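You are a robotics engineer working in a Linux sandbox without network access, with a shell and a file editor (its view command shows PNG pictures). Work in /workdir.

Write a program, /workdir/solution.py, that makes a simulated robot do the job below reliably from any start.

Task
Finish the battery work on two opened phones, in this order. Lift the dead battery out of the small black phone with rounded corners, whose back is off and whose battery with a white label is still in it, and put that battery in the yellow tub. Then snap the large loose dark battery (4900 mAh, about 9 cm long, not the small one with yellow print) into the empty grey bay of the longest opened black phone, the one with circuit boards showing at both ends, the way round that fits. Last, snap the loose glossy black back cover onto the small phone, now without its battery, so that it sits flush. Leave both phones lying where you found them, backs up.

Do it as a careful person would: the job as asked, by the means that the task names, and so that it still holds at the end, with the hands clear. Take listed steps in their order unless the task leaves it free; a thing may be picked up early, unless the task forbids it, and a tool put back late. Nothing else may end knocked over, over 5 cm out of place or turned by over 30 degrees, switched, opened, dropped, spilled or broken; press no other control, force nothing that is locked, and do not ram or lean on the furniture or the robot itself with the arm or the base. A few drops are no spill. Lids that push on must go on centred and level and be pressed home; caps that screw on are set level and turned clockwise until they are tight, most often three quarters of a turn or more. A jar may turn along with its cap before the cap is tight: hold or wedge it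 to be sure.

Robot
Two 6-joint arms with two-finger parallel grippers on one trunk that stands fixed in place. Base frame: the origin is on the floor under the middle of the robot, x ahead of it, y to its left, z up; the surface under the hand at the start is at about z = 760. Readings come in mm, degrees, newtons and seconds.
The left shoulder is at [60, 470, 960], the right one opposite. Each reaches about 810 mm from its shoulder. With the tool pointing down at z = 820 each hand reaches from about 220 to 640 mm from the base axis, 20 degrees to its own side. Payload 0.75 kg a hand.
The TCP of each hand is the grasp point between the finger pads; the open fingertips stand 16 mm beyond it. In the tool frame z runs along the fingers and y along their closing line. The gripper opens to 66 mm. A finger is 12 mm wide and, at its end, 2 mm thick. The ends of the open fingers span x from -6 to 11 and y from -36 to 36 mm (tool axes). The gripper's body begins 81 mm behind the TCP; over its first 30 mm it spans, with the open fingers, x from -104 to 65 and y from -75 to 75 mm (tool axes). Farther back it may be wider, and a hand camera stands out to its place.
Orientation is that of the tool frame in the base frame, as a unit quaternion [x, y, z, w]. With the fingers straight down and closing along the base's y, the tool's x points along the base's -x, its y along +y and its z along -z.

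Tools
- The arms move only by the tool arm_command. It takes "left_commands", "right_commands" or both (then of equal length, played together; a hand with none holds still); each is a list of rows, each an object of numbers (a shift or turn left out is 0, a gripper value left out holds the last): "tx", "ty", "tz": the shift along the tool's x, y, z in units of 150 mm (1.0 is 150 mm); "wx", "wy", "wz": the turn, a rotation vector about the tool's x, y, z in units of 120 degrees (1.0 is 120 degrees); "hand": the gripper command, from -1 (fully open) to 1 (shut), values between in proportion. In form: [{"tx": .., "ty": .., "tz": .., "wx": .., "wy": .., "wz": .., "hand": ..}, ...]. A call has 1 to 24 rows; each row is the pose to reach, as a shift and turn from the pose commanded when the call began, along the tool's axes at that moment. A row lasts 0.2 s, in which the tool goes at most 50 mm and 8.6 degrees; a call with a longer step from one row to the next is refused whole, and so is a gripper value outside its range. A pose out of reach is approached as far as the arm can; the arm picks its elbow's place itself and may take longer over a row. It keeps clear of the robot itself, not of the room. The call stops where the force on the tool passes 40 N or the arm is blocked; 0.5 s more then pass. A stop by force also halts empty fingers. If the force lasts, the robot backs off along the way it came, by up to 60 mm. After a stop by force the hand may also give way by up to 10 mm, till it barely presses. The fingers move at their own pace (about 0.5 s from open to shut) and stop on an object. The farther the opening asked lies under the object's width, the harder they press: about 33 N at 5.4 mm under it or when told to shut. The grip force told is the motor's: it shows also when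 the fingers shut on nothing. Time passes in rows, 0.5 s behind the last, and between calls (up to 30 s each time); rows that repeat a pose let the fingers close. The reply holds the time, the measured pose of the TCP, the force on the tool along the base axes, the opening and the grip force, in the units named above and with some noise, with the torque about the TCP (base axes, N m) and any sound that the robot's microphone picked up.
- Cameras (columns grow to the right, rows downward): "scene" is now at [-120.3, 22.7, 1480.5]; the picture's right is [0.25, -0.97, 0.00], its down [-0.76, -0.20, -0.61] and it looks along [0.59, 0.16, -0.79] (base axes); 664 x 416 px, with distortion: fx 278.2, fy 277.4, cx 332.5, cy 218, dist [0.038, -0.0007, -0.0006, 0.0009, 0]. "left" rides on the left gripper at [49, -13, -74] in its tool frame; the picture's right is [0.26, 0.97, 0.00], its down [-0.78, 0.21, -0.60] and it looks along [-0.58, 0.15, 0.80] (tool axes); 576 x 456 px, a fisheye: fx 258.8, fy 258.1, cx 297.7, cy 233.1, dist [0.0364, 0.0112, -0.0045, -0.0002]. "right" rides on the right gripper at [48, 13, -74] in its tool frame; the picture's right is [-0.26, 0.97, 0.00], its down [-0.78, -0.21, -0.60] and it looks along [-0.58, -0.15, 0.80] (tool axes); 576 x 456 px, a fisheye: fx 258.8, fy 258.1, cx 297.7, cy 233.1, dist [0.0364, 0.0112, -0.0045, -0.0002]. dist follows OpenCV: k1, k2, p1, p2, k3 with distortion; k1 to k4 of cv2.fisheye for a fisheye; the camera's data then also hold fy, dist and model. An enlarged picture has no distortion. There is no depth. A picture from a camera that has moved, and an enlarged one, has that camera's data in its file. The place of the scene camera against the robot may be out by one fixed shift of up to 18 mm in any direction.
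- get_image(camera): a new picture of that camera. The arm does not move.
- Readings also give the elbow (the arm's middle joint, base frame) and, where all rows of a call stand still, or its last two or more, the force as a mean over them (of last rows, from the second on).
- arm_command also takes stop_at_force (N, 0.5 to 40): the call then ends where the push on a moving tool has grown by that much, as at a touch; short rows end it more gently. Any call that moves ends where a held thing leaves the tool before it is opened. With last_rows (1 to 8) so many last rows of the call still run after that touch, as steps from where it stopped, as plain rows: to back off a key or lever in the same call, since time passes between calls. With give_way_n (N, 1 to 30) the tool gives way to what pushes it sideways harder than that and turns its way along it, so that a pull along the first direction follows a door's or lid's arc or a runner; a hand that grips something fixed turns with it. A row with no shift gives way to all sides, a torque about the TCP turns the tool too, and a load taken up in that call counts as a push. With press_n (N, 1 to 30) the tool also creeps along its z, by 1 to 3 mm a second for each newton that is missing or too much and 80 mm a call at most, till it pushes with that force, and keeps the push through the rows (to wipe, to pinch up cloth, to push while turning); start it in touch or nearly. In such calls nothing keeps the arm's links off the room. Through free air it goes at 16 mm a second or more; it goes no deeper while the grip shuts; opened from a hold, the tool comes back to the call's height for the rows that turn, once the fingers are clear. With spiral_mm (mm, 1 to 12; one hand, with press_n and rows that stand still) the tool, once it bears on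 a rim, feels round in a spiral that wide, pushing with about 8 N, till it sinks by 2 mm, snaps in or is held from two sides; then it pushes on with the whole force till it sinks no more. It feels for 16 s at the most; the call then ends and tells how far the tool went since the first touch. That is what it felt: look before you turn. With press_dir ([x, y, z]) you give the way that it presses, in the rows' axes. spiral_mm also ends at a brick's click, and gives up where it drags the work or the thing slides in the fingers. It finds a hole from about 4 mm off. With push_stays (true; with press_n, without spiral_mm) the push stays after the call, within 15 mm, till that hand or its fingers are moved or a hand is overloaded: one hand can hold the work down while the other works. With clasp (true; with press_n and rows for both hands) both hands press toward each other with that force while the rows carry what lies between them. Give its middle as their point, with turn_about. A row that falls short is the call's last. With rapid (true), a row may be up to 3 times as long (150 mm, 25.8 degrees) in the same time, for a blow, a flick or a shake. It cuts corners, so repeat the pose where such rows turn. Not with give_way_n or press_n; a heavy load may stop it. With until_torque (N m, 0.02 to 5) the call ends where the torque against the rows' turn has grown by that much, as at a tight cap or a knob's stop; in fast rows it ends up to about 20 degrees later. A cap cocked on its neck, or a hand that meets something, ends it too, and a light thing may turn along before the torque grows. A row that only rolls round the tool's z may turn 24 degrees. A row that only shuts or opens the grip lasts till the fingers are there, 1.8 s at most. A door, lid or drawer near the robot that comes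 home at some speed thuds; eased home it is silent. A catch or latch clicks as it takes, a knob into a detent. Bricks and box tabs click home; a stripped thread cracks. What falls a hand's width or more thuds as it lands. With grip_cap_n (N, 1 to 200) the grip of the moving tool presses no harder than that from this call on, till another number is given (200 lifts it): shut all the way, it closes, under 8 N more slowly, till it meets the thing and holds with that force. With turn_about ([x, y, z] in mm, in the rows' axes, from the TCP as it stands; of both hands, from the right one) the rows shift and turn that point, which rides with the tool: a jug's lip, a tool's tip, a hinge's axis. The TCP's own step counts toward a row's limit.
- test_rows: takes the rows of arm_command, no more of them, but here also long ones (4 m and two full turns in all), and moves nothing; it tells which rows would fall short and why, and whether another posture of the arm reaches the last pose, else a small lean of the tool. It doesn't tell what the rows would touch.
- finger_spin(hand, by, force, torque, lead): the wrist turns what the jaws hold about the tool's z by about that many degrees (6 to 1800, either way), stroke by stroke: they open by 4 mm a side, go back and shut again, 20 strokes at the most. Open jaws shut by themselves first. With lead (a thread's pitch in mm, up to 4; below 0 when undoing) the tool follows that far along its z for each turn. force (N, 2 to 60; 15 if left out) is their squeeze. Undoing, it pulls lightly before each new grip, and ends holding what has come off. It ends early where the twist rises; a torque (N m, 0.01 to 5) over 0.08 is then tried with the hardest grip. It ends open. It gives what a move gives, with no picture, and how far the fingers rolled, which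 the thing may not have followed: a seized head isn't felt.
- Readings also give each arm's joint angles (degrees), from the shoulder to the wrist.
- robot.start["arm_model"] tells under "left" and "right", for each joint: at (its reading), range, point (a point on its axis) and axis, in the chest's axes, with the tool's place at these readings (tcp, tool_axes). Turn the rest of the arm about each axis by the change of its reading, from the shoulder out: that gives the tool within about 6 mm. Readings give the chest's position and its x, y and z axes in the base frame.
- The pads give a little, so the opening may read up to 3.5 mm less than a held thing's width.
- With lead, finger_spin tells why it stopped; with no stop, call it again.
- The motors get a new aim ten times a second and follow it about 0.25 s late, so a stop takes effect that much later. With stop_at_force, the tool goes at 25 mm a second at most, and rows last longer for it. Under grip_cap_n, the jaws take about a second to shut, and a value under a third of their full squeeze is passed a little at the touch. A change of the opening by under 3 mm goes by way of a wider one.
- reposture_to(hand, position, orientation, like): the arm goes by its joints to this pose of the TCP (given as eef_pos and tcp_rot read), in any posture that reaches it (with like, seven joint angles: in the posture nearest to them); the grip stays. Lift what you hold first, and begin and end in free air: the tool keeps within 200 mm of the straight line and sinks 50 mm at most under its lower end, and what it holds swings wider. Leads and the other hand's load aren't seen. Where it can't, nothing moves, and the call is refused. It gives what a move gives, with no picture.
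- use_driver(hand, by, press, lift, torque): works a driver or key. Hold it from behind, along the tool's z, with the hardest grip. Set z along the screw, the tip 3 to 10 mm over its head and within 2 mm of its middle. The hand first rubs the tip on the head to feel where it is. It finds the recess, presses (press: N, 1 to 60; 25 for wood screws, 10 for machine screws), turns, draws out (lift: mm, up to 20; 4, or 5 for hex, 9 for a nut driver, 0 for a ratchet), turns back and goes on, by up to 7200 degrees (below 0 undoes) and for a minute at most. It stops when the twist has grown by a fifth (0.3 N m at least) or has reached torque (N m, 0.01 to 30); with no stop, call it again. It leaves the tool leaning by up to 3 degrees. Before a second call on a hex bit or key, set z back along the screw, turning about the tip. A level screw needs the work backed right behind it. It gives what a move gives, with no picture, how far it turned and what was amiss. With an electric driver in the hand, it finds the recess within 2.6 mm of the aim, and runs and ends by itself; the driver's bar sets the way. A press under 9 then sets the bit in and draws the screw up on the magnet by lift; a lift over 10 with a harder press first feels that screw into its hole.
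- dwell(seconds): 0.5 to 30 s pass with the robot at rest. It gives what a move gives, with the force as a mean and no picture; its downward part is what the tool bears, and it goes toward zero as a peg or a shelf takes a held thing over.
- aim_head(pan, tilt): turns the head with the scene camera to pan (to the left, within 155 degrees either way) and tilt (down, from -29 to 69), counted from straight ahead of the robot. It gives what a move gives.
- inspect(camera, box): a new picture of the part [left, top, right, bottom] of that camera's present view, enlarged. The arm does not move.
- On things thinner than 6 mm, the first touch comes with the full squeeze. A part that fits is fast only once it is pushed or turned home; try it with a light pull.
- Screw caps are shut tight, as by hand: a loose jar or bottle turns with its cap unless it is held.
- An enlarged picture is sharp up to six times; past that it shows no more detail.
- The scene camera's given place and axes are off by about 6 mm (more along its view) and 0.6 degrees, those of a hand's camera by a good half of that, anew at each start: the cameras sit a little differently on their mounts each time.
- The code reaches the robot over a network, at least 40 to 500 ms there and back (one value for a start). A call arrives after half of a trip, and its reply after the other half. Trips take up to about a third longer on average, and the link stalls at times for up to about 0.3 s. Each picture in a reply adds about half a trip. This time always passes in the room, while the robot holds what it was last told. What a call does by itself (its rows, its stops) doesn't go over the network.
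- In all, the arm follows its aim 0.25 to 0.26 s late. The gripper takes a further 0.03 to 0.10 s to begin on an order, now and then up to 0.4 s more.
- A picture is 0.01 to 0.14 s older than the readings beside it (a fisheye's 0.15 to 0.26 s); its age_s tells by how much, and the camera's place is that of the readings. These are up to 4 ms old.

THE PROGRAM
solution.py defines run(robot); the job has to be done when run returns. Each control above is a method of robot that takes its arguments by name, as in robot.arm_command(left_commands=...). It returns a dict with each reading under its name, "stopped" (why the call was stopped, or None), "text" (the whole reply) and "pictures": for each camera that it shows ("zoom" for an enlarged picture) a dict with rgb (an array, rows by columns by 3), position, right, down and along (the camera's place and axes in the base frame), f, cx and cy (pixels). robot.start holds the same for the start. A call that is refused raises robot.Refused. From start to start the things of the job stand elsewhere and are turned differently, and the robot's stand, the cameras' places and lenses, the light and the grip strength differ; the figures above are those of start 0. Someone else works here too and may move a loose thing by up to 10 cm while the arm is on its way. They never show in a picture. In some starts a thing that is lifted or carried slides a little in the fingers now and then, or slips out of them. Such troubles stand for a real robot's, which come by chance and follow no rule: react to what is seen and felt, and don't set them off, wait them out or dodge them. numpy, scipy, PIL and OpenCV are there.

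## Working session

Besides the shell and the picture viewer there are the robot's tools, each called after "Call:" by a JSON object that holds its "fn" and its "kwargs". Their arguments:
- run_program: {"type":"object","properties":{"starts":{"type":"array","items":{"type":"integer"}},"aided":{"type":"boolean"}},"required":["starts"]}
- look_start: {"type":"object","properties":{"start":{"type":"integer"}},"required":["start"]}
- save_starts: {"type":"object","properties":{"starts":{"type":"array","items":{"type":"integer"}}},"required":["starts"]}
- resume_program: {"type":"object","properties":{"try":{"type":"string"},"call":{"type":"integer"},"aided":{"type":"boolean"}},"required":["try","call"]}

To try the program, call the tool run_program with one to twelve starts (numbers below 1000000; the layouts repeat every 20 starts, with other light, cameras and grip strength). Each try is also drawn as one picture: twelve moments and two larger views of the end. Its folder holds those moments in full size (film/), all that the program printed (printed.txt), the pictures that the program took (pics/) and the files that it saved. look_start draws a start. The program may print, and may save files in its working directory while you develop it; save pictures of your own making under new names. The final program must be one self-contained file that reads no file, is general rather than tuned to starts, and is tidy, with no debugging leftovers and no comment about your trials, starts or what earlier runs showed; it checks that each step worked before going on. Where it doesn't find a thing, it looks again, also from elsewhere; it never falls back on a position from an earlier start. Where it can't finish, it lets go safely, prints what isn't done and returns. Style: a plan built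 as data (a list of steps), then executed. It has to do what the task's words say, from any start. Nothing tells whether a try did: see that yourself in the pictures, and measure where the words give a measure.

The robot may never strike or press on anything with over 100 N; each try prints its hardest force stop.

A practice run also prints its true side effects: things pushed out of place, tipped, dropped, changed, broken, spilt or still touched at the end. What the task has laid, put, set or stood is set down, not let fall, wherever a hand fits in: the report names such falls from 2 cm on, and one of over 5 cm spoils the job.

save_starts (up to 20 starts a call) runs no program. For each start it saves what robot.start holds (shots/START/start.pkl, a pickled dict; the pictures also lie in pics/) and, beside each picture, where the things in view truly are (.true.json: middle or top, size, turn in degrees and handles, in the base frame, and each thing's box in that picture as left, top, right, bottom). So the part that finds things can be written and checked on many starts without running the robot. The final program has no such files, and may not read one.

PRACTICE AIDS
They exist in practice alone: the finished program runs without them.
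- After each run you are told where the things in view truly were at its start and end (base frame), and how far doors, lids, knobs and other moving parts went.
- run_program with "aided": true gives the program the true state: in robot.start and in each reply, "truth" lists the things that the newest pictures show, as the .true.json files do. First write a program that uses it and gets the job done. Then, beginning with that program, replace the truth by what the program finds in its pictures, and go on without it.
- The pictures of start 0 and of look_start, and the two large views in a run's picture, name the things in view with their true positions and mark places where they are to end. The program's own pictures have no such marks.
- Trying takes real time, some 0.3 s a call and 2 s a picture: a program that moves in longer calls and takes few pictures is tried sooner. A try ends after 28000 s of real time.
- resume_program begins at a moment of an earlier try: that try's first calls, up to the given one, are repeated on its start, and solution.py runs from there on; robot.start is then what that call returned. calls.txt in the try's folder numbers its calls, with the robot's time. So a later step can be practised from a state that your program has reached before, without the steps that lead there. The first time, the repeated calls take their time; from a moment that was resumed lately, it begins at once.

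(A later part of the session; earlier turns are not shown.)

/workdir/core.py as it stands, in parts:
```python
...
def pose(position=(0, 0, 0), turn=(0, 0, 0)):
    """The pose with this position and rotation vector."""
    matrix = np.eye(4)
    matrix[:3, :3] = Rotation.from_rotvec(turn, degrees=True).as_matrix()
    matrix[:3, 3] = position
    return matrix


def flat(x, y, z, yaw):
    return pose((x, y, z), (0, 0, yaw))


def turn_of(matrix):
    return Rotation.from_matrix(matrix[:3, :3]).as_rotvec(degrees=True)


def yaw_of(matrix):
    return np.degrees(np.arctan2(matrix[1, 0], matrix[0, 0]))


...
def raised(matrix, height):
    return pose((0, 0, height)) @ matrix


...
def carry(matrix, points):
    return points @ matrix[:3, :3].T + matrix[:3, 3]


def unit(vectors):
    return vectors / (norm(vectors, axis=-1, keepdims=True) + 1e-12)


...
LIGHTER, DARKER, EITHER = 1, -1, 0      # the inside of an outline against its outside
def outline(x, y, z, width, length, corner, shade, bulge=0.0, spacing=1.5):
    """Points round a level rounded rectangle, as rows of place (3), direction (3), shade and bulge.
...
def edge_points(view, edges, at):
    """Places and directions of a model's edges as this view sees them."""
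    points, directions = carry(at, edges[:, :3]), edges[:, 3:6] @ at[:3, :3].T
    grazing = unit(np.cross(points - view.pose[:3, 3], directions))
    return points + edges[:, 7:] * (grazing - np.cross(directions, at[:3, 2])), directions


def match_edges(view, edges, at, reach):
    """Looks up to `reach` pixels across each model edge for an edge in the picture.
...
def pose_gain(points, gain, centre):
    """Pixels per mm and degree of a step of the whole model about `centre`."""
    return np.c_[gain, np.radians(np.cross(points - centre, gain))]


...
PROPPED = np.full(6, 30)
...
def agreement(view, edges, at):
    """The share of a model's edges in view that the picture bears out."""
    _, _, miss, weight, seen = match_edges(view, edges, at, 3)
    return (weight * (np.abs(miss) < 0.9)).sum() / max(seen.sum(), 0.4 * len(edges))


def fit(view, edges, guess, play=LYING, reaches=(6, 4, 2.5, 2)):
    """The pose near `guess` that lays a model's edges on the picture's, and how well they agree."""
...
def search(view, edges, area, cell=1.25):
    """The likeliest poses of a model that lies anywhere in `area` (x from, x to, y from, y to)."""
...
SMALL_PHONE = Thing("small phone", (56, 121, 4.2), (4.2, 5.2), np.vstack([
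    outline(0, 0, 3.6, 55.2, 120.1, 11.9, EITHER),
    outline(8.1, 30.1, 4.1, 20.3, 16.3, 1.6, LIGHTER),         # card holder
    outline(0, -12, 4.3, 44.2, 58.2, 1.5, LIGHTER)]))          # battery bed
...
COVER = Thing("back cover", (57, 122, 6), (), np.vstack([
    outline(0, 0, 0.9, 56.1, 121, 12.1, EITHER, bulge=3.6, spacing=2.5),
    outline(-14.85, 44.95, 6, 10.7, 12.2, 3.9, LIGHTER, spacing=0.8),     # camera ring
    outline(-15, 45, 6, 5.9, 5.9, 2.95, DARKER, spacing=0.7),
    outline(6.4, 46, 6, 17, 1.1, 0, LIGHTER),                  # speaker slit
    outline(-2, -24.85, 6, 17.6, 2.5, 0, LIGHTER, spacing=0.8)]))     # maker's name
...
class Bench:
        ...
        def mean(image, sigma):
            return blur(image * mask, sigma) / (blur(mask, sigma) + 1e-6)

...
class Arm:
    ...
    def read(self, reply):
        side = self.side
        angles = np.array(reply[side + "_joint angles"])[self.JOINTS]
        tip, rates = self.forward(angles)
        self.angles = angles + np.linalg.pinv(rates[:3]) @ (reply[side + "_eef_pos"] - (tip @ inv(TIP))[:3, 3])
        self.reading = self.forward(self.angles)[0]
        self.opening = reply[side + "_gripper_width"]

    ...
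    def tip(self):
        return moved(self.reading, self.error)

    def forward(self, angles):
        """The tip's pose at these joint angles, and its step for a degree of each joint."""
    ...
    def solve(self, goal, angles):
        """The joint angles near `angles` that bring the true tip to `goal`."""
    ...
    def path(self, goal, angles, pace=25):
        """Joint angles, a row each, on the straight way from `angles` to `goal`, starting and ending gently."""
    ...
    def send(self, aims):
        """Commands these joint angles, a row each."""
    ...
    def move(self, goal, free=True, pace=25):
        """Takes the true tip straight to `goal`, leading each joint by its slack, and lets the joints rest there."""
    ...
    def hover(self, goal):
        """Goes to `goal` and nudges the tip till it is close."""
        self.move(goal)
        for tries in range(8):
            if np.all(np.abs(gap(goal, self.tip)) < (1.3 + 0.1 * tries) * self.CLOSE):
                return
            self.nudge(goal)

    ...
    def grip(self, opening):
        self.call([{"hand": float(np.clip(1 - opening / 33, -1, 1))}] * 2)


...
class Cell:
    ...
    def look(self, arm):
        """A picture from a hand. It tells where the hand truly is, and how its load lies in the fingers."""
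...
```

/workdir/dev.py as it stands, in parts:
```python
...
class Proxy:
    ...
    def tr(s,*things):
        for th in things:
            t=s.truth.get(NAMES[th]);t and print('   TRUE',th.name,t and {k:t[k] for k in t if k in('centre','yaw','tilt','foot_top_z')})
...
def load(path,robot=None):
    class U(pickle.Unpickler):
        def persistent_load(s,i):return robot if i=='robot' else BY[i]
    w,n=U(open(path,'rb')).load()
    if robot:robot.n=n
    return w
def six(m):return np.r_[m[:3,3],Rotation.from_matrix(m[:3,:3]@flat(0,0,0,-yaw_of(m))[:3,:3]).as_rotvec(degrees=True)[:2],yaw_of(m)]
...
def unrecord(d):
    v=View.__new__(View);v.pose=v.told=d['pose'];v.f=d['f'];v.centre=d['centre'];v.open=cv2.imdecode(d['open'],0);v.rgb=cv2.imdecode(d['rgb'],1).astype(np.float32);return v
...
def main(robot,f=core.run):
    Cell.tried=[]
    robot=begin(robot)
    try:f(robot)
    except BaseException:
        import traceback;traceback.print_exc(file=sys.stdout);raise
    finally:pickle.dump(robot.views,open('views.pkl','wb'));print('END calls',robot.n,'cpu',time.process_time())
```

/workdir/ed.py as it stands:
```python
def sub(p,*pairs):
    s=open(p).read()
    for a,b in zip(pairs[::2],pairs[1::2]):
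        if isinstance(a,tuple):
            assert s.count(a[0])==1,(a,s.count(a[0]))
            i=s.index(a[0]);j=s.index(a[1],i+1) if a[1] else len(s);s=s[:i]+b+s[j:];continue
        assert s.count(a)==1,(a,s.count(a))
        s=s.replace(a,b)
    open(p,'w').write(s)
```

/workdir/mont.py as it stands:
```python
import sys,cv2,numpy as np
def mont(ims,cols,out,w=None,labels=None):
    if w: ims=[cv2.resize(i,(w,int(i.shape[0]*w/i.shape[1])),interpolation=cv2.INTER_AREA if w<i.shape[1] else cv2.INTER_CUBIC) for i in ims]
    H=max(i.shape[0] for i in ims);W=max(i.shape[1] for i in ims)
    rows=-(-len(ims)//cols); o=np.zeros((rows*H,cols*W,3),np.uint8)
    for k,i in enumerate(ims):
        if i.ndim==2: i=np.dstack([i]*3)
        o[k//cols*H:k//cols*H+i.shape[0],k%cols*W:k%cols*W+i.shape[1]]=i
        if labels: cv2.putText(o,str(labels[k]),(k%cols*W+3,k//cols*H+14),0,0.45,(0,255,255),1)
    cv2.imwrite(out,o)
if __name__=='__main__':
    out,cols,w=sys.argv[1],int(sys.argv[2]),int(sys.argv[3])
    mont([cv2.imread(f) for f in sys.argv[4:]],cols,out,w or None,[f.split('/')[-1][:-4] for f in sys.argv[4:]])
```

```bash
cd /workdir && for s in 8 10 6 14 25; do echo == $s; tac runs/040_start$s/out.txt | sed '/release at/q' | tac | grep -v "grip\|look\|H small" | head -n -4| cut -c1-160 ; done
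```

```text
== 8
  release at [ 0.33  0.06  1.55  0.23 -0.22  0.12]
  136 t234.0 move left [404.4  97.4 788.4  -0.1  -0.2  -0.6] miss [ 0.1  0.7 -2.1  0.2  0.   0.5] F [9.6, -8.5, -1.1] w 62.9 
   TRUE back cover {'centre': [409.0, 100.0, 768.0], 'yaw': -90.0, 'tilt': 0, 'foot_top_z': [765.0, 771.0]}
   TRUE small phone {'centre': [409.0, 100.0, 762.0], 'yaw': -90.0, 'tilt': 0, 'foot_top_z': [760.0, 764.0]}
     locate H back cover ok [404.4  98.1 765.2   0.   -0.  -90. ] d [ 0.4 -0.1  1.   0.3] scores [0.88] seen 1.00 cpu 0.1
  139 t237.5 move left [404.4  98.1 779.2   0.1  -0.2  -0.1] miss [ 0.3 -0.8  1.3 -0.2 -0.2 -0.2] F [-4.9, 5.1, -1.1] w 0.0 
   SOUND 140 heard: snap 'snap'
  140 t240.7 move left [404.4  98.1 769.7   0.1  -0.2  -0.1] miss [ 0.6  0.1  3.2 -0.1  0.   0.2] F [-10.3, 10.6, -0.7] w 0.0 {'free': False, 'pace': 1.5}
  141 t243.1 move left [404.4  98.1 769.2   0.1  -0.2  -0.1] miss [ 0.7 -0.1  3.3 -0.1 -0.2 -0.1] F [-7.5, 8.4, 1.1] w 0.0 {'free': False, 'pace': 1.5}
  142 t245.2 move left [404.4  98.1 797.2   0.1  -0.2  -0.1] miss [-0.7  0.1 -1.7  0.3  0.1  0. ] F [1.9, -1.2, -2.8] w 0.0 
     locate H back cover ok [404.6  98.2 765.2   0.   -0.  -89.9] d [ 0.2  0.1 -0.   0.1] scores [0.88] seen 1.00 cpu 0.2
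   TRUE back cover {'centre': [410.0, 100.0, 768.0], 'yaw': -90.0, 'tilt': 0, 'foot_top_z': [765.0, 771.0]}
   TRUE small phone {'centre': [409.0, 100.0, 762.0], 'yaw': -90.0, 'tilt': 0, 'foot_top_z': [760.0, 764.0]}
== 10
  release at [ 0.35  0.34  1.73  0.37 -0.17 -0.13]
  122 t228.3 move left [452.2 149.4 788.1  -0.1  -0.3  -0.7] miss [ 0.5 -0.5 -0.5 -0.1 -0.2 -0. ] F [-2.9, 3.5, -1.5] w 62.8 
   TRUE back cover {'centre': [461.0, 152.0, 768.0], 'yaw': -91.0, 'tilt': 0, 'foot_top_z': [765.0, 771.0]}
   TRUE small phone {'centre': [462.0, 152.0, 762.0], 'yaw': -92.0, 'tilt': 0, 'foot_top_z': [760.0, 764.0]}
     locate H back cover ok [452.1 149.7 765.2   0.   -0.  -90.5] d [ 0.7 -0.3  1.   0.1] scores [0.88] seen 1.00 cpu 0.2
  125 t232.8 move left [452.1 149.7 779.2  -0.1  -0.5  -0.8] miss [-0.  -0.3  2.2 -0.2 -0.2 -0. ] F [-3.4, 3.5, -0.7] w 0.0 
  126 t236.2 move left [452.1 149.7 769.7  -0.1  -0.5  -0.8] miss [ 1.9 -2.   2.2 -0.1 -0.2 -0.1] F [7.9, -6.5, -0.8] w 0.0 {'free': False, 'pace': 1.5}
  127 bear 9 [454.12 147.61 771.95  -0.19  -0.77  -0.94] F [-9.5, 7.8, -2.2]
   SOUND 128 heard: snap 'snap'
  128 bear 16 [454.12 147.01 772.85  -0.21  -0.78  -0.87] F [-8.0, 7.4, -1.2]
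  129 t243.8 move left [452.1 149.7 797.2  -0.1  -0.5  -0.8] miss [ 0.6  0.1 -2.5  0.1 -0.  -0.3] F [14.7, -11.5, -1.9] w 0.0 
     locate H back cover ok [453.5 148.7 765.2   0.   -0.  -90.5] d [ 1.4 -1.  -0.   0. ] scores [0.86] seen 1.00 cpu 0.2
   TRUE back cover {'centre': [463.0, 151.0, 768.0], 'yaw': -91.0, 'tilt': 0, 'foot_top_z': [765.0, 771.0]}
   TRUE small phone {'centre': [463.0, 151.0, 762.0], 'yaw': -92.0, 'tilt': 0, 'foot_top_z': [760.0, 764.0]}
== 6
  release at [-0.01  0.7   1.48  0.08 -0.34 -0.29]
  112 t207.3 move left [462.5 154.9 787.8  -0.5  -0.1   0.9] miss [-0.6  0.5 -3.   0.2  0.2 -0.1] F [-4.4, 3.1, -3.9] w 62.7 
   TRUE back cover {'centre': [462.0, 149.0, 768.0], 'yaw': -90.0, 'tilt': 0, 'foot_top_z': [765.0, 771.0]}
   TRUE small phone {'centre': [462.0, 149.0, 762.0], 'yaw': -89.0, 'tilt': 0, 'foot_top_z': [760.0, 764.0]}
     locate H back cover ok [462.7 155.5 765.2   0.   -0.  -88.8] d [ 0.7 -0.   1.  -0.1] scores [0.89] seen 1.00 cpu 0.2
  115 t211.2 move left [462.7 155.5 779.2  -0.4  -0.1   0.8] miss [-0.   0.1  0.4 -0.1 -0.   0.1] F [-0.7, 0.1, -1.5] w 0.0 
  116 t214.5 move left [462.7 155.5 769.7  -0.4  -0.1   0.8] miss [ 1.   0.   2.1 -0.2 -0.3 -0.1] F [-7.0, 3.7, -0.6] w 0.0 {'free': False, 'pace': 1.5}
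   SOUND 117 heard: snap 'snap'
  117 bear 9 [462.98 156.03 770.85  -0.5   -0.35   0.73] F [-9.0, 6.4, -2.4]
  118 t219.3 move left [462.7 155.5 797.2  -0.4  -0.1   0.8] miss [ 0.2  0.5  0.7  0.1  0.1 -0.1] F [-9.2, 7.6, -2.7] w 0.0 
     locate H back cover ok [462.3 155.6 764.2  -0.   -0.  -88.9] d [-0.3  0.1 -1.  -0.1] scores [0.87] seen 1.00 cpu 0.1
   TRUE back cover {'centre': [462.0, 150.0, 767.0], 'yaw': -90.0, 'tilt': 0, 'foot_top_z': [764.0, 770.0]}
   TRUE small phone {'centre': [462.0, 150.0, 762.0], 'yaw': -89.0, 'tilt': 0, 'foot_top_z': [760.0, 764.0]}
== 14
  release at [-0.13  1.13  1.26  0.17 -0.21 -0.05]
  108 t210.2 move left [457.4  96.4 788.1  -0.4  -0.3   0.6] miss [ 0.6 -0.6 -2.6 -0.1 -0.1  0. ] F [8.4, -9.0, -2.5] w 62.7 
   TRUE back cover {'centre': [458.0, 102.0, 768.0], 'yaw': -90.0, 'tilt': 0, 'foot_top_z': [765.0, 771.0]}
   TRUE small phone {'centre': [459.0, 102.0, 762.0], 'yaw': -90.0, 'tilt': 0, 'foot_top_z': [760.0, 764.0]}
     locate H back cover ok [456.7  97.5 765.2   0.   -0.  -89.2] d [0.8 0.7 1.  0.1] scores [0.88] seen 1.00 cpu 0.2
  111 t214.6 move left [456.7  97.5 779.2  -0.7  -0.4   0.7] miss [ 0.7 -0.3  2.2 -0.  -0.1  0. ] F [-10.3, 9.0, -2.1] w 0.0 
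  112 t218.1 move left [456.7  97.5 769.7  -0.7  -0.4   0.7] miss [ 0.4 -1.5  2.3 -0.3 -0.2 -0. ] F [-1.2, 1.5, 0.0] w 0.0 {'free': False, 'pace': 1.5}
   SOUND 113 heard: snap 'snap'
  113 bear 9 [456.84  96.64 770.84  -0.9   -0.65   0.56] F [9.6, -8.3, -0.6]
  114 t223.3 move left [456.7  97.5 797.2  -0.7  -0.4   0.7] miss [-0.1 -0.7 -0.3 -0.1  0.1  0. ] F [0.2, -1.8, -2.3] w 0.0 
     locate H back cover ok [456.7  97.3 764.2  -0.   -0.  -89.1] d [-0.  -0.2 -1.   0. ] scores [0.9] seen 1.00 cpu 0.2
   TRUE back cover {'centre': [458.0, 102.0, 767.0], 'yaw': -90.0, 'tilt': 0, 'foot_top_z': [764.0, 770.0]}
   TRUE small phone {'centre': [458.0, 102.0, 762.0], 'yaw': -90.0, 'tilt': 0, 'foot_top_z': [760.0, 764.0]}
== 25
  release at [ 0.25  0.37  1.59  0.02 -0.12 -0.12]
  113 t208.0 move left [417.7  47.8 788.8  -0.1   0.1  -0. ] miss [ 0.2 -0.2 -0.8 -0.  -0.  -0. ] F [3.5, -2.6, -1.4] w 62.9 
   TRUE back cover {'centre': [410.0, 51.0, 768.0], 'yaw': -90.0, 'tilt': 0, 'foot_top_z': [765.0, 771.0]}
   TRUE small phone {'centre': [410.0, 52.0, 762.0], 'yaw': -90.0, 'tilt': 0, 'foot_top_z': [760.0, 764.0]}
     locate H back cover ok [418.2  48.4 765.2   0.   -0.  -89.7] d [ 0.7 -0.4  1.   0.1] scores [0.85] seen 1.00 cpu 0.2
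  116 t212.1 move left [418.2  48.4 779.2  -0.2   0.    0. ] miss [ 0.  -0.5  0.7  0.1  0.1  0. ] F [-2.4, 3.6, -1.8] w 0.0 
  117 t215.5 move left [418.2  48.4 769.7  -0.2   0.    0. ] miss [ 0.5 -1.   2.4 -0.1 -0.1  0. ] F [1.8, 0.7, -1.3] w 0.0 {'free': False, 'pace': 1.5}
   SOUND 118 heard: snap 'snap'
  118 bear 9 [418.36  47.9  771.94  -0.23  -0.03   0.05] F [-2.8, 3.5, -1.7]
  119 t220.5 move left [418.2  48.4 797.2  -0.2   0.    0. ] miss [-0.4  0.9 -1.3  0.2  0.2  0.1] F [-10.5, 10.3, -3.5] w 0.0 
     locate H back cover ok [417.7  48.9 764.2  -0.   -0.  -89.7] d [-0.5  0.6 -1.  -0. ] scores [0.84] seen 1.00 cpu 0.1
   TRUE back cover {'centre': [410.0, 52.0, 767.0], 'yaw': -90.0, 'tilt': 0, 'foot_top_z': [764.0, 770.0]}
   TRUE small phone {'centre': [410.0, 52.0, 762.0], 'yaw': -90.0, 'tilt': 0, 'foot_top_z': [760.0, 764.0]}
```

```bash
cd /workdir && ls runs/040_start8/*.pkl | tr '\n' ' '; tail -8 runs/040_start8/out.txt | cut -c1-120; cat > solution.py <<'E'
import sys; sys.path.insert(0,'/workdir')
from dev import *
import core,glob
def go(robot):
    cp=max(glob.glob('/workdir/runs/040_start8/cp1??.pkl'))
    cell,arm,job=load(cp,robot)
    arm.read(robot.start); arm.load=None; cell.places[COVER]=flat(404.6,98.2,765.2,-89.9); cell.places[SMALL_PHONE]=flat(404,98.2,760,-90.3)
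    arm.command=arm.forward(arm.angles+arm.sag)[0]
    robot.last=robot.start; robot.n=144
    def meas():
        v=cell.look(arm); at,sc=fit(v,COVER.edges,cell.places[COVER],PROPPED,(6,4,3,2,2)); print('FREE',six(at),sc); robot.tr(COVER,SMALL_PHONE)
        cell.places[COVER]=flat(*at[:3,3],yaw_of(at))
    top=pose(carry(cell.places[COVER], np.array([0, 0, 6.])), turn_of(arm.tip))
    arm.move(raised(top,40));arm.move(raised(top,26))
    meas()
    arm.grip(0); arm.hover(raised(top,8)); meas()
    arm.move(raised(top,0.5),free=False)
    rates = arm.forward(arm.angles)[1]
    rest, down = arm.angles + arm.sag, np.linalg.solve(rates, (0, 0, -1, 0, 0, 0))
    for force in (0,5,10,20,30,0):
        push = np.sign(down) * arm.slack * (0, 1, 0, 0, 0, 0) - arm.GIVE * np.degrees(rates[2]) * force / 1000
        arm.send([rest+push]*2); print(force,arm.tip[:3,3]); meas()
    arm.move(raised(top,26)); meas()
    # push the cover's side, above the phone
    side=pose(carry(cell.places[COVER], np.array([-34, -40, 1.])), turn_of(arm.tip))
    arm.hover(raised(side,15)); arm.hover(side); cell.look(arm)
    arm.move(pose((0,-14,0))@side,free=False); arm.move(raised(top,30)); arm.grip(66)
    cell.look(arm); robot.get_image(camera='left'); robot.tr(COVER,SMALL_PHONE)
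def run(robot): main(robot,go)
E
```

```text
runs/040_start8/cp108.pkl runs/040_start8/cp125.pkl runs/040_start8/cp34.pkl runs/040_start8/cp44.pkl runs/040_start8/cp66.pkl runs/040_start8/cp7.pkl runs/040_start8/cp85.pkl runs/040_start8/views.pkl   144 look left tip [403.6  98.2 795.2   0.5   0.    0.1] derr [ 0.   0.2 -0.4  0.1  0.1  0.1] area 15986 cpu 0.1 
     locate H back cover ok [404.6  98.2 765.2   0.   -0.  -89.9] d [ 0.2  0.1 -0.   0.1] scores [0.88] seen 1.00 cpu 0.
   TRUE back cover {'centre': [410.0, 100.0, 768.0], 'yaw': -90.0, 'tilt': 0, 'foot_top_z': [765.0, 771.0]}
   TRUE small phone {'centre': [409.0, 100.0, 762.0], 'yaw': -90.0, 'tilt': 0, 'foot_top_z': [760.0, 764.0]}
  145 t249.6 move left [403.6  98.2 855.    0.5   0.    0.1] miss [ 0.2  0.9 -0.9 -0.1 -0.1  0.1] F [8.0, -9.1, 0.3] w 6
  146 t254.0 move left [ 330.  390. 1040.    0.  -21.    0.] miss [-1.3  4.   3.  -1.5 -0.5  0.3] F [-4.4, -0.4, -1.0] w
Done: snap the back cover onto the small phone
END calls 146 cpu 38.380965291
```

Call:
{"fn": "resume_program", "kwargs": {"try": "040_start8", "call": 144, "aided": true}}

```text
start 8: the program ran to its end; ended at 284 s after 35 calls; force stops 0; side effects: none; picture: runs/041_start8/film.png
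truly, at the start (base frame, mm): black smartphone middle [410.0, 100.0, 762.0], turned -90.0 degrees; old phone battery middle [398.0, 100.0, 766.0], turned -90.0 degrees; yellow dead cell tub middle [370.0, -40.0, 790.0], turned -90.0 degrees; opened smartphone middle [343.0, -314.0, 764.0], turned -67.0 degrees; black back cover middle [270.0, 120.0, 763.0], turned 0.0 degrees; steel screw tray middle [525.0, 170.0, 766.0], turned -86.0 degrees; large phone battery middle [260.0, -200.0, 762.0], turned 0.0 degrees; red socket switch middle [550.0, 353.0, 798.0], turned to -12.0 degrees (shut -12.0, open 12.0); white tablet middle [639.0, -75.0, 773.0], turned -95.0 degrees; black tablet middle [652.0, -85.0, 764.0], turned -93.0 degrees; white phone frame middle [577.0, -270.0, 764.0], turned -63.0 degrees
truly, at the end (base frame, mm): black smartphone middle [412.0, 92.0, 762.0], turned -84.0 degrees; old phone battery middle [367.0, -62.0, 764.0], turned -86.0 degrees; yellow dead cell tub middle [370.0, -40.0, 790.0], turned -90.0 degrees; opened smartphone middle [274.0, -323.0, 764.0], turned -68.0 degrees; black back cover middle [412.0, 92.0, 768.0], turned -85.0 degrees; steel screw tray middle [525.0, 170.0, 766.0], turned -86.0 degrees; red socket switch middle [550.0, 353.0, 798.0], turned to -12.0 degrees (shut -12.0, open 12.0); white tablet middle [639.0, -75.0, 773.0], turned -95.0 degrees; large phone battery middle [263.0, -325.0, 765.0], turned -68.0 degrees; black tablet middle [652.0, -85.0, 764.0], turned -93.0 degrees; purple wire middle [774.0, 106.0, 762.0]; stripped donor phone middle [750.0, 250.0, 763.0], turned -15.0 degrees; main circuit board middle [590.0, -419.0, 761.0], turned -91.0 degrees; white phone frame middle [577.0, -270.0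, 764.0], turned -63.0 degrees; toothbrush middle [630.0, -450.0, 768.0], turned 86.0 degrees; charging port board middle [659.0, -467.0, 761.0], turned -112.0 degrees
truly, parts that move: red socket switch turns from -12 (shut) to 12 (open) degrees: -12 at the start, -12 to -12 on the way, -12 at the end
```

```bash
cd /workdir && grep -v "nudge\|hold \|look\|grip\|locate H small" runs/041_start8/out.txt | sed "s/'tilt': 0, 'foot_top_z'//" | cut -c1-150 | head -60; ls runs/041_start8/pics | tail -4
```

```text
  145 t248.7 move left [404.6  98.2 811.2  -0.2   0.   -1. ] miss [-0.   0.9  0.3 -0.2 -0.1  0. ] F [1.7, -3.0, -2.0] w 65.9 
  146 t250.7 move left [404.6  98.2 797.2  -0.2   0.   -1. ] miss [-0.3  1.1  1.7  0.   0.   0.1] F [-3.5, 3.0, -0.5] w 65.9 
FREE [404.35  98.09 765.99  -0.48   0.25 -89.91] 0.9026467820906939
   TRUE back cover {'centre': [410.0, 100.0, 768.0], 'yaw': -90.0, : [765.0, 771.0]}
   TRUE small phone {'centre': [409.0, 100.0, 762.0], 'yaw': -90.0, : [760.0, 764.0]}
  149 t254.2 move left [404.6  98.2 779.2  -0.2   0.   -1. ] miss [ 2.4 -1.1  3.3 -0.5 -0.4 -0.1] F [-6.2, 5.8, -1.8] w 0.0 
FREE [404.23  98.28 766.42  -2.94   0.1  -90.18] 0.876649282961076
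   TRUE back cover {'centre': [410.0, 100.0, 768.0], 'yaw': -90.0, : [765.0, 771.0]}
   TRUE small phone {'centre': [409.0, 100.0, 762.0], 'yaw': -90.0, : [760.0, 764.0]}
  154 t260.3 move left [404.6  98.2 771.7  -0.2   0.   -1. ] miss [ 1.7 -0.1  0.3 -0.1 -0.1 -0.1] F [8.2, -6.9, -1.6] w 0.0 {'free': False}
0 [406.12  98.16 771.8 ]
FREE [404.25  98.27 766.31  -2.67   0.12 -90.15] 0.8745168638316164
   TRUE back cover {'centre': [410.0, 100.0, 768.0], 'yaw': -90.0, : [765.0, 771.0]}
   TRUE small phone {'centre': [409.0, 100.0, 762.0], 'yaw': -90.0, : [760.0, 764.0]}
5 [406.25  98.15 772.28]
FREE [404.2   98.3  766.17  -2.61   0.24 -90.12] 0.8912615012558927
   TRUE back cover {'centre': [410.0, 100.0, 768.0], 'yaw': -90.0, : [765.0, 771.0]}
   TRUE small phone {'centre': [409.0, 100.0, 762.0], 'yaw': -90.0, : [760.0, 764.0]}
10 [406.36  98.21 772.09]
FREE [404.25  98.25 766.31  -2.71   0.08 -90.22] 0.857932375169428
   TRUE back cover {'centre': [410.0, 100.0, 768.0], 'yaw': -90.0, : [765.0, 771.0]}
   TRUE small phone {'centre': [409.0, 100.0, 762.0], 'yaw': -90.0, : [760.0, 764.0]}
20 [406.22  97.99 771.98]
FREE [404.23  98.3  766.16  -2.73   0.14 -90.17] 0.8579552973389181
   TRUE back cover {'centre': [410.0, 100.0, 768.0], 'yaw': -90.0, : [765.0, 771.0]}
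   TRUE small phone {'centre': [409.0, 100.0, 762.0], 'yaw': -90.0, : [760.0, 764.0]}
30 [406.31  98.22 771.79]
FREE [404.16  98.3  766.17  -2.79   0.05 -90.16] 0.8829563158433881
   TRUE back cover {'centre': [410.0, 100.0, 768.0], 'yaw': -90.0, : [765.0, 771.0]}
   TRUE small phone {'centre': [409.0, 100.0, 762.0], 'yaw': -90.0, : [760.0, 764.0]}
0 [405.99  98.45 773.06]
FREE [404.21  98.36 766.17  -2.62   0.27 -90.11] 0.8663033262629657
   TRUE back cover {'centre': [410.0, 100.0, 768.0], 'yaw': -90.0, : [765.0, 771.0]}
   TRUE small phone {'centre': [409.0, 100.0, 762.0], 'yaw': -90.0, : [760.0, 764.0]}
  167 t269.4 move left [404.6  98.2 797.2  -0.2   0.   -1. ] miss [ 0.5 -0.2 -0.5 -0.2 -0.3 -0. ] F [2.0, -3.2, -1.4] w 0.0 
FREE [404.29  98.31 766.02  -2.85   0.68 -89.98] 0.9062919914290674
   TRUE back cover {'centre': [410.0, 100.0, 768.0], 'yaw': -90.0, : [765.0, 771.0]}
   TRUE small phone {'centre': [409.0, 100.0, 762.0], 'yaw': -90.0, : [760.0, 764.0]}
  169 t272.0 move left [364.3 132.3 782.   -0.4  -0.1  -0.9] miss [ 0.8 -0.3 -0.  -0.2 -0.2  0.1] F [-0.5, 1.9, -2.3] w 0.0 
  171 t275.3 move left [364.3 132.3 767.   -0.4  -0.1  -0.9] miss [ 0.4 -0.8  0.2 -0.1 -0.1 -0.2] F [-0.3, 0.0, -2.2] w 0.0 
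  175 t280.2 move left [364.3 118.3 767.   -0.4  -0.1  -0.9] miss [ 0.7  0.2  0.8 -0.   0.1 -0.2] F [-3.9, 4.8, -1.6] w 0.0 {'free': False}
  176 t282.6 move left [404.6  98.2 801.2  -0.2   0.   -1. ] miss [-0.4  0.8  1.7 -0.1  0.  -0.1] F [-0.3, 0.6, 0.3] w 0.0 
   TRUE back cover {'centre': [412.0, 92.0, 768.0], 'yaw': -85.0, : [765.0, 771.0]}
   TRUE small phone {'centre': [412.0, 92.0, 762.0], 'yaw': -84.0, : [760.0, 764.0]}
END calls 179 cpu 1.670550418
210_zoom.json
210_zoom.png
211_left.json
211_left.png
```

```bash
cd /workdir && cat > sc.py <<'E'
import glob,re,sys,collections,numpy as np
D=collections.defaultdict(list)
for n in sys.argv[1:]:
  for f in glob.glob(f'runs/{n}*/out.txt'):
    if '036_start5' in f or '036_start1' in f or '040_start11' in f: continue
    for l in open(f):
        w=l.split()
        if w and w[0]=='locate' and ' ok ' in l:
            D[w[2],w[1]].append((max(eval(re.search(r'scores (\[.*?\])',l)[1])),float(re.search(r'seen (\S+)',l)[1])))
        if w and w[0]=='hold': D[w[1],'hold'].append((float(w[-1]),1))
for k in sorted(D):
    a=sorted(D[k]); print(k,len(a),'median',a[len(a)//2][0],'lowest',a[:5])
E
python3 sc.py 036 040; grep -n "locate H back" runs/040_start14/out.txt | cut -c1-170;  grep -n "locate . long" runs/040_start8/out.txt | cut -c1-170; ls runs/040_start14/ov runs/040_start8/ov | grep "back\|long" | tr '\n' ' '
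```

```text
('back', 'H') 45 median 0.79 lowest [(0.61, 1.0), (0.62, 1.0), (0.71, 1.0), (0.72, 1.0), (0.73, 0.99)]
('back', 'S') 31 median 0.9 lowest [(0.86, 1.0), (0.86, 1.0), (0.87, 1.0), (0.87, 1.0), (0.88, 1.0)]
('back', 'hold') 40 median 0.82 lowest [(0.71, 1), (0.72, 1), (0.75, 1), (0.75, 1), (0.77, 1)]
('dead', 'H') 36 median 0.91 lowest [(0.81, 1.0), (0.82, 1.0), (0.82, 1.0), (0.82, 1.0), (0.83, 1.0)]
('dead', 'S') 9 median 0.96 lowest [(0.94, 1.0), (0.95, 1.0), (0.95, 1.0), (0.95, 1.0), (0.96, 1.0)]
('dead', 'hold') 13 median 0.9 lowest [(0.87, 1), (0.87, 1), (0.88, 1), (0.88, 1), (0.88, 1)]
('large', 'H') 55 median 0.98 lowest [(0.64, 0.9), (0.75, 1.0), (0.84, 1.0), (0.88, 1.0), (0.88, 1.0)]
('large', 'S') 22 median 1.0 lowest [(0.98, 1.0), (0.98, 1.0), (0.99, 1.0), (0.99, 1.0), (0.99, 1.0)]
('large', 'hold') 38 median 0.96 lowest [(0.82, 1), (0.84, 1), (0.84, 1), (0.86, 1), (0.86, 1)]
('long', 'H') 52 median 0.93 lowest [(0.62, 0.26), (0.63, 0.25), (0.64, 0.27), (0.66, 0.27), (0.66, 0.28)]
('long', 'S') 31 median 0.87 lowest [(0.72, 0.62), (0.73, 1.0), (0.79, 1.0), (0.8, 1.0), (0.8, 1.0)]
('small', 'H') 41 median 0.97 lowest [(0.62, 0.57), (0.65, 0.35), (0.68, 0.34), (0.71, 0.38), (0.73, 0.3)]
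('small', 'S') 31 median 0.98 lowest [(0.96, 0.63), (0.96, 0.63), (0.96, 0.63), (0.96, 0.63), (0.96, 0.63)]
('yellow', 'H') 18 median 0.87 lowest [(0.81, 0.48), (0.82, 0.77), (0.83, 0.68), (0.83, 0.72), (0.83, 0.74)]
('yellow', 'S') 31 median 0.9 lowest [(0.86, 1.0), (0.86, 1.0), (0.87, 1.0), (0.88, 1.0), (0.88, 1.0)]
133:     locate H back cover ok [318.4 115.1 760.   -0.    0.    0.3] d [ 0.4 -0.   0.   0.2] scores [0.78] seen 1.00 cpu 0.1
137:     locate H back cover ok [318.4 115.1 760.    0.   -0.    0.5] d [ 0.  -0.  -0.   0.2] scores [0.72, 0.71, 0.71] seen 1.00 cpu 0.8
143:     locate H back cover ok [318.3 115.1 760.    0.    0.    0.5] d [-0.1 -0.   0.   0. ] scores [0.61, 0.59, 0.59] seen 1.00 cpu 0.9
176:     locate H back cover ok [456.7  97.5 765.2   0.   -0.  -89.2] d [0.8 0.7 1.  0.1] scores [0.88] seen 1.00 cpu 0.2
186:     locate H back cover ok [456.7  97.3 764.2  -0.   -0.  -89.1] d [-0.  -0.2 -1.   0. ] scores [0.9] seen 1.00 cpu 0.2
9:     locate S long phone ok [ 337.  -316.1  760.    -0.     0.   -67.3] d [-0.  0.  0.  0.] scores [0.86] seen 1.00 cpu 0.1
55:     locate S long phone ok [ 337.  -316.1  760.    -0.     0.   -67.3] d [-0.  0.  0.  0.] scores [0.86] seen 1.00 cpu 0.1
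70:     locate S long phone ok [ 337.  -316.1  760.    -0.     0.   -67.3] d [ 0. -0. -0. -0.] scores [0.86] seen 1.00 cpu 0.1
103:     locate S long phone ok [ 268.7 -324.6  760.    -0.     0.   -68.1] d [-68.3  -8.5  -0.   -0.8] scores [0.06, 0.73, 0.73] seen 1.00 cpu 2.6
134:     locate H long phone ok [ 268.8 -324.7  760.     0.    -0.   -68. ] d [ 0.  -0.1  0.   0.1] scores [0.93] seen 0.50 cpu 0.1
138:     locate H long phone ok [ 268.8 -324.4  760.     0.    -0.   -68.1] d [ 0.1  0.3  0.  -0.1] scores [0.62] seen 0.26 cpu 0.1
144:     locate H long phone ok [ 268.2 -324.8  760.     0.    -0.   -67.9] d [-0.6 -0.4 -0.   0.2] scores [0.66] seen 0.50 cpu 0.1
151:     locate H long phone ok [ 268.  -325.3  760.     0.    -0.   -68.2] d [-0.2 -0.4  0.  -0.3] scores [0.95] seen 0.60 cpu 0.1
160:     locate H long phone ok [ 268.  -325.   760.     0.    -0.   -68.1] d [0.  0.2 0.  0. ] scores [0.96] seen 0.60 cpu 0.1
169:     locate S long phone ok [ 267.9 -325.   760.    -0.     0.   -68.2] d [-0.1  0.  -0.  -0.1] scores [0.72, 0.72, 0.72] seen 0.62 cpu 2.9
056_long.jpg 058_long.jpg 064_long.jpg 067_long.jpg 073_long.jpg 085_back.jpg 087_back.jpg 092_back.jpg 109_back.jpg 116_back.jpg 090_long.jpg 092_long.jpg 096_long.jpg 099_long.jpg 105_long.jpg 118_back.jpg 120_back.jpg 123_back.jpg 137_back.jpg 144_back.jpg 
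```

```bash
cd /workdir && python3 mont.py v/m.jpg 3 660 runs/040_start14/ov/092_back.jpg runs/040_start14/ov/109_back.jpg runs/040_start8/ov/092_long.jpg
```

```text
(no output)
```

View /workdir/v/m.jpg

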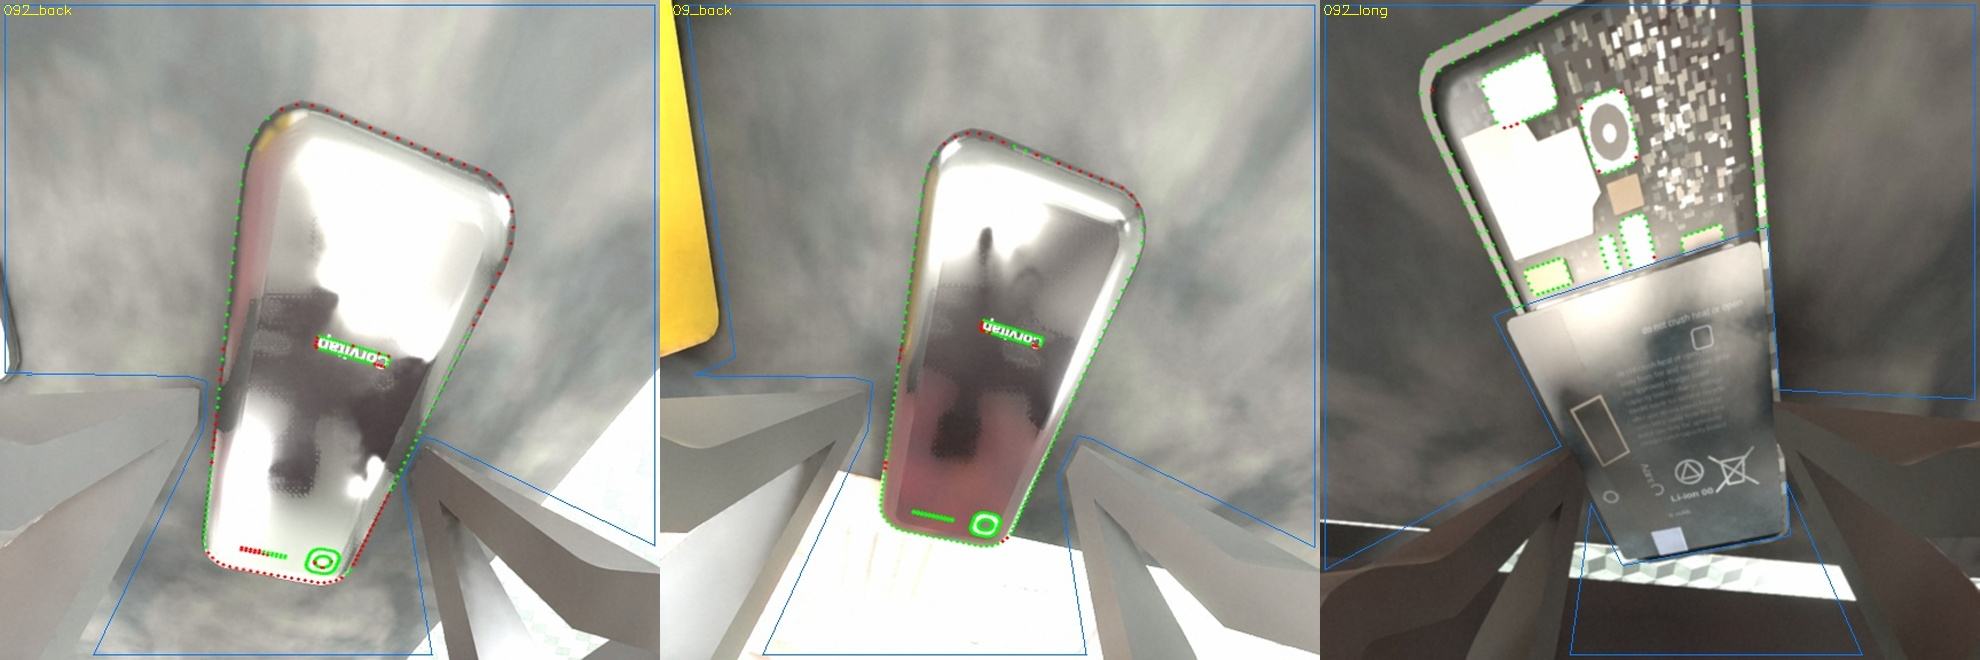

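```bash
cd /workdir && cat > t7.py <<'E'
from dev import *
import glob
VS=[]
for f in sorted(glob.glob('runs/036_start[0234]/views.pkl')+glob.glob('runs/040_start*/views.pkl')):
    k=0
    for d in pickle.load(open(f,'rb')):
        if d['thing']=='back cover' and d['kind']=='ok' and (d['at'][0,3]<350 or d['at'][2,3]>764):
            at=d['at'].copy()
            if at[2,3]>765: at[2,3]=765.35
            VS.append((unrecord(d),at))
print(len(VS))
def model(p):
    return np.vstack([outline(0,0,p[0],p[1],p[2],p[3],EITHER,bulge=p[4],spacing=2.5),COVER.edges[N0:]+np.r_[p[5],p[6],p[7],0,0,0,0,0]])
N0=int((COVER.edges[:,7]>0).sum())
def ev(p):
    e=model(p); n=len(e)-len(COVER.edges)+N0; r=[fit(v,e,at) for v,at in VS]
    return np.array([s for _,s in r]),np.array([agreement(v,e[:n],at) for (v,_),(at,_) in zip(VS,r)])
for p in ([0.9,56.1,121,12.1,3.6,0,0,0],[0.9,57,122,12.5,4.5,0,0,0],[0,57,122,12.5,6,0,0,0],[1.5,56.8,121.8,12.5,3.6,0,0,0]):
    p=np.array(p,float)
    a,b=ev(p);print('init',p,a.mean().round(3),a.min().round(2),b.mean().round(2))
    for it in range(5):
        e=model(p);H=np.eye(8)*1.;g=np.zeros(8)
        for v,at in VS:
            at,_=fit(v,e,at); pts,gain,miss,w,_=match_edges(v,e,at,3)
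            J=[]
            for k in range(8):
                q=p.copy();q[k]+=1e-4; J.append(((edge_points(v,model(q),at)[0]-pts)*gain).sum(1)/1e-4)
            J=np.array(J).T;G=pose_gain(pts,gain,at[:3,3])[:,(0,1,5)];w=w/(1+(miss/1.2)**2)**2
            J=J-G@np.linalg.solve((G.T*w)@G,(G.T*w)@J);H+=(J.T*w)@J;g+=J.T@(w*miss)
        p=p+1.3*np.linalg.solve(H,g)
    a,b=ev(p);print('  ->',p,a.mean().round(3),a.min().round(2),b.mean().round(2))
E
python3 t7.py
```

```text
44
init [  0.9  56.1 121.   12.1   3.6   0.    0.    0. ] 0.799 0.61 0.67
  -> [  0.14  56.15 121.61  12.29   6.85  -0.26   0.2   -0.07] 0.885 0.78 0.84
init [  0.9  57.  122.   12.5   4.5   0.    0.    0. ] 0.778 0.64 0.61Traceback (most recent call last):
  File "/workdir/t7.py", line 27, in <module>
    q=p.copy();q[k]+=1e-4; J.append(((edge_points(v,model(q),at)[0]-pts)*gain).sum(1)/1e-4)
                                      ~~~~~~~~~~~~~~~~~~~~~~~~~~~~~^~~~
ValueError: operands could not be broadcast together with shapes (270,3) (268,3) 
```

```bash
cd /workdir && python3 - <<'E'
from ed import sub
sub('t7.py',('for p in (','    p=np'),'for p in ([0.14,56.15,121.61,12.29,6.85,-.26,.2,0],[0.5,56.91,122.03,12.53,6,-.2,.1,0]):\n','range(5)','range(8)')
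open('t7.py','a').write('''
    e=model(p);n=len(e)-len(COVER.edges)+N0;R=[];Fr=[]
    for v,at in VS:
        at,_=fit(v,e,at); pts,gain,miss,w,_=match_edges(v,e,at,3); dirs=e[:,3:6]@at[:3,:3].T
        el=np.degrees(np.arcsin(unit(np.cross(pts-v.pose[:3,3],dirs))[:,2]))
        R.append(np.c_[el,miss/norm(gain,axis=1),w,np.arange(len(e))]); Fr.append(gap(fit(v,e,at,PROPPED)[0],at))
    R=np.vstack(R);R=R[R[:,2]>.5];O=R[R[:,3]<n]
    print([(a,int(m.sum()),float(np.median(O[m,1]).round(2))) for a in range(-30,70,10) if (m:=(O[:,0]>a)&(O[:,0]<=a+10)).any()])
    print('free',np.mean(Fr,0),np.std(Fr,0))
''')
E
python3 t7.py
```

```text
44
init [  0.14  56.15 121.61  12.29   6.85  -0.26   0.2    0.  ] 0.884 0.77 0.84
  -> [  0.08  56.17 121.63  12.29   7.    -0.27   0.2   -0.07] 0.884 0.78 0.84
[(0, 2067, -0.01), (10, 1833, 0.0), (20, 898, -0.0), (30, 230, 0.07), (40, 555, -0.1), (50, 105, 0.14)]
free [ 0.02  0.01 -0.05  0.13  0.28  0.07] [0.09 0.1  0.37 0.37 0.41 0.12]
init [  0.5   56.91 122.03  12.53   6.    -0.2    0.1    0.  ] 0.773 0.63 0.6
  -> [  0.13  56.22 121.56  12.28   7.01  -0.3    0.23  -0.07] 0.878 0.76 0.83
[(0, 1990, -0.02), (10, 1835, -0.01), (20, 879, -0.01), (30, 229, 0.06), (40, 555, -0.1), (50, 105, 0.12)]
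free [ 0.02  0.01 -0.07  0.12  0.25  0.07] [0.09 0.1  0.38 0.38 0.41 0.11]
```

```bash
cd /workdir && python3 - <<'E'
from ed import sub
sub('t7.py',('for p in (','    p=np'),'for p in ([0.14,56.15,121.61,12.29,6.85,0,0,0],):\n','H=np.eye(8)*1.','H=np.diag([1.]*5+[1e9]*3)')
E
python3 t7.py
```

```text
44
init [  0.14  56.15 121.61  12.29   6.85   0.     0.     0.  ] 0.862 0.76 0.8
  -> [ -1.25  56.75 122.36  12.43   8.82  -0.     0.    -0.  ] 0.881 0.77 0.84
[(0, 2028, -0.01), (10, 1874, -0.0), (20, 897, -0.02), (30, 231, 0.05), (40, 556, -0.1), (50, 104, 0.17)]
free [ 0.02  0.03 -0.09  0.02  0.09  0.03] [0.08 0.1  0.4  0.37 0.43 0.12]
```

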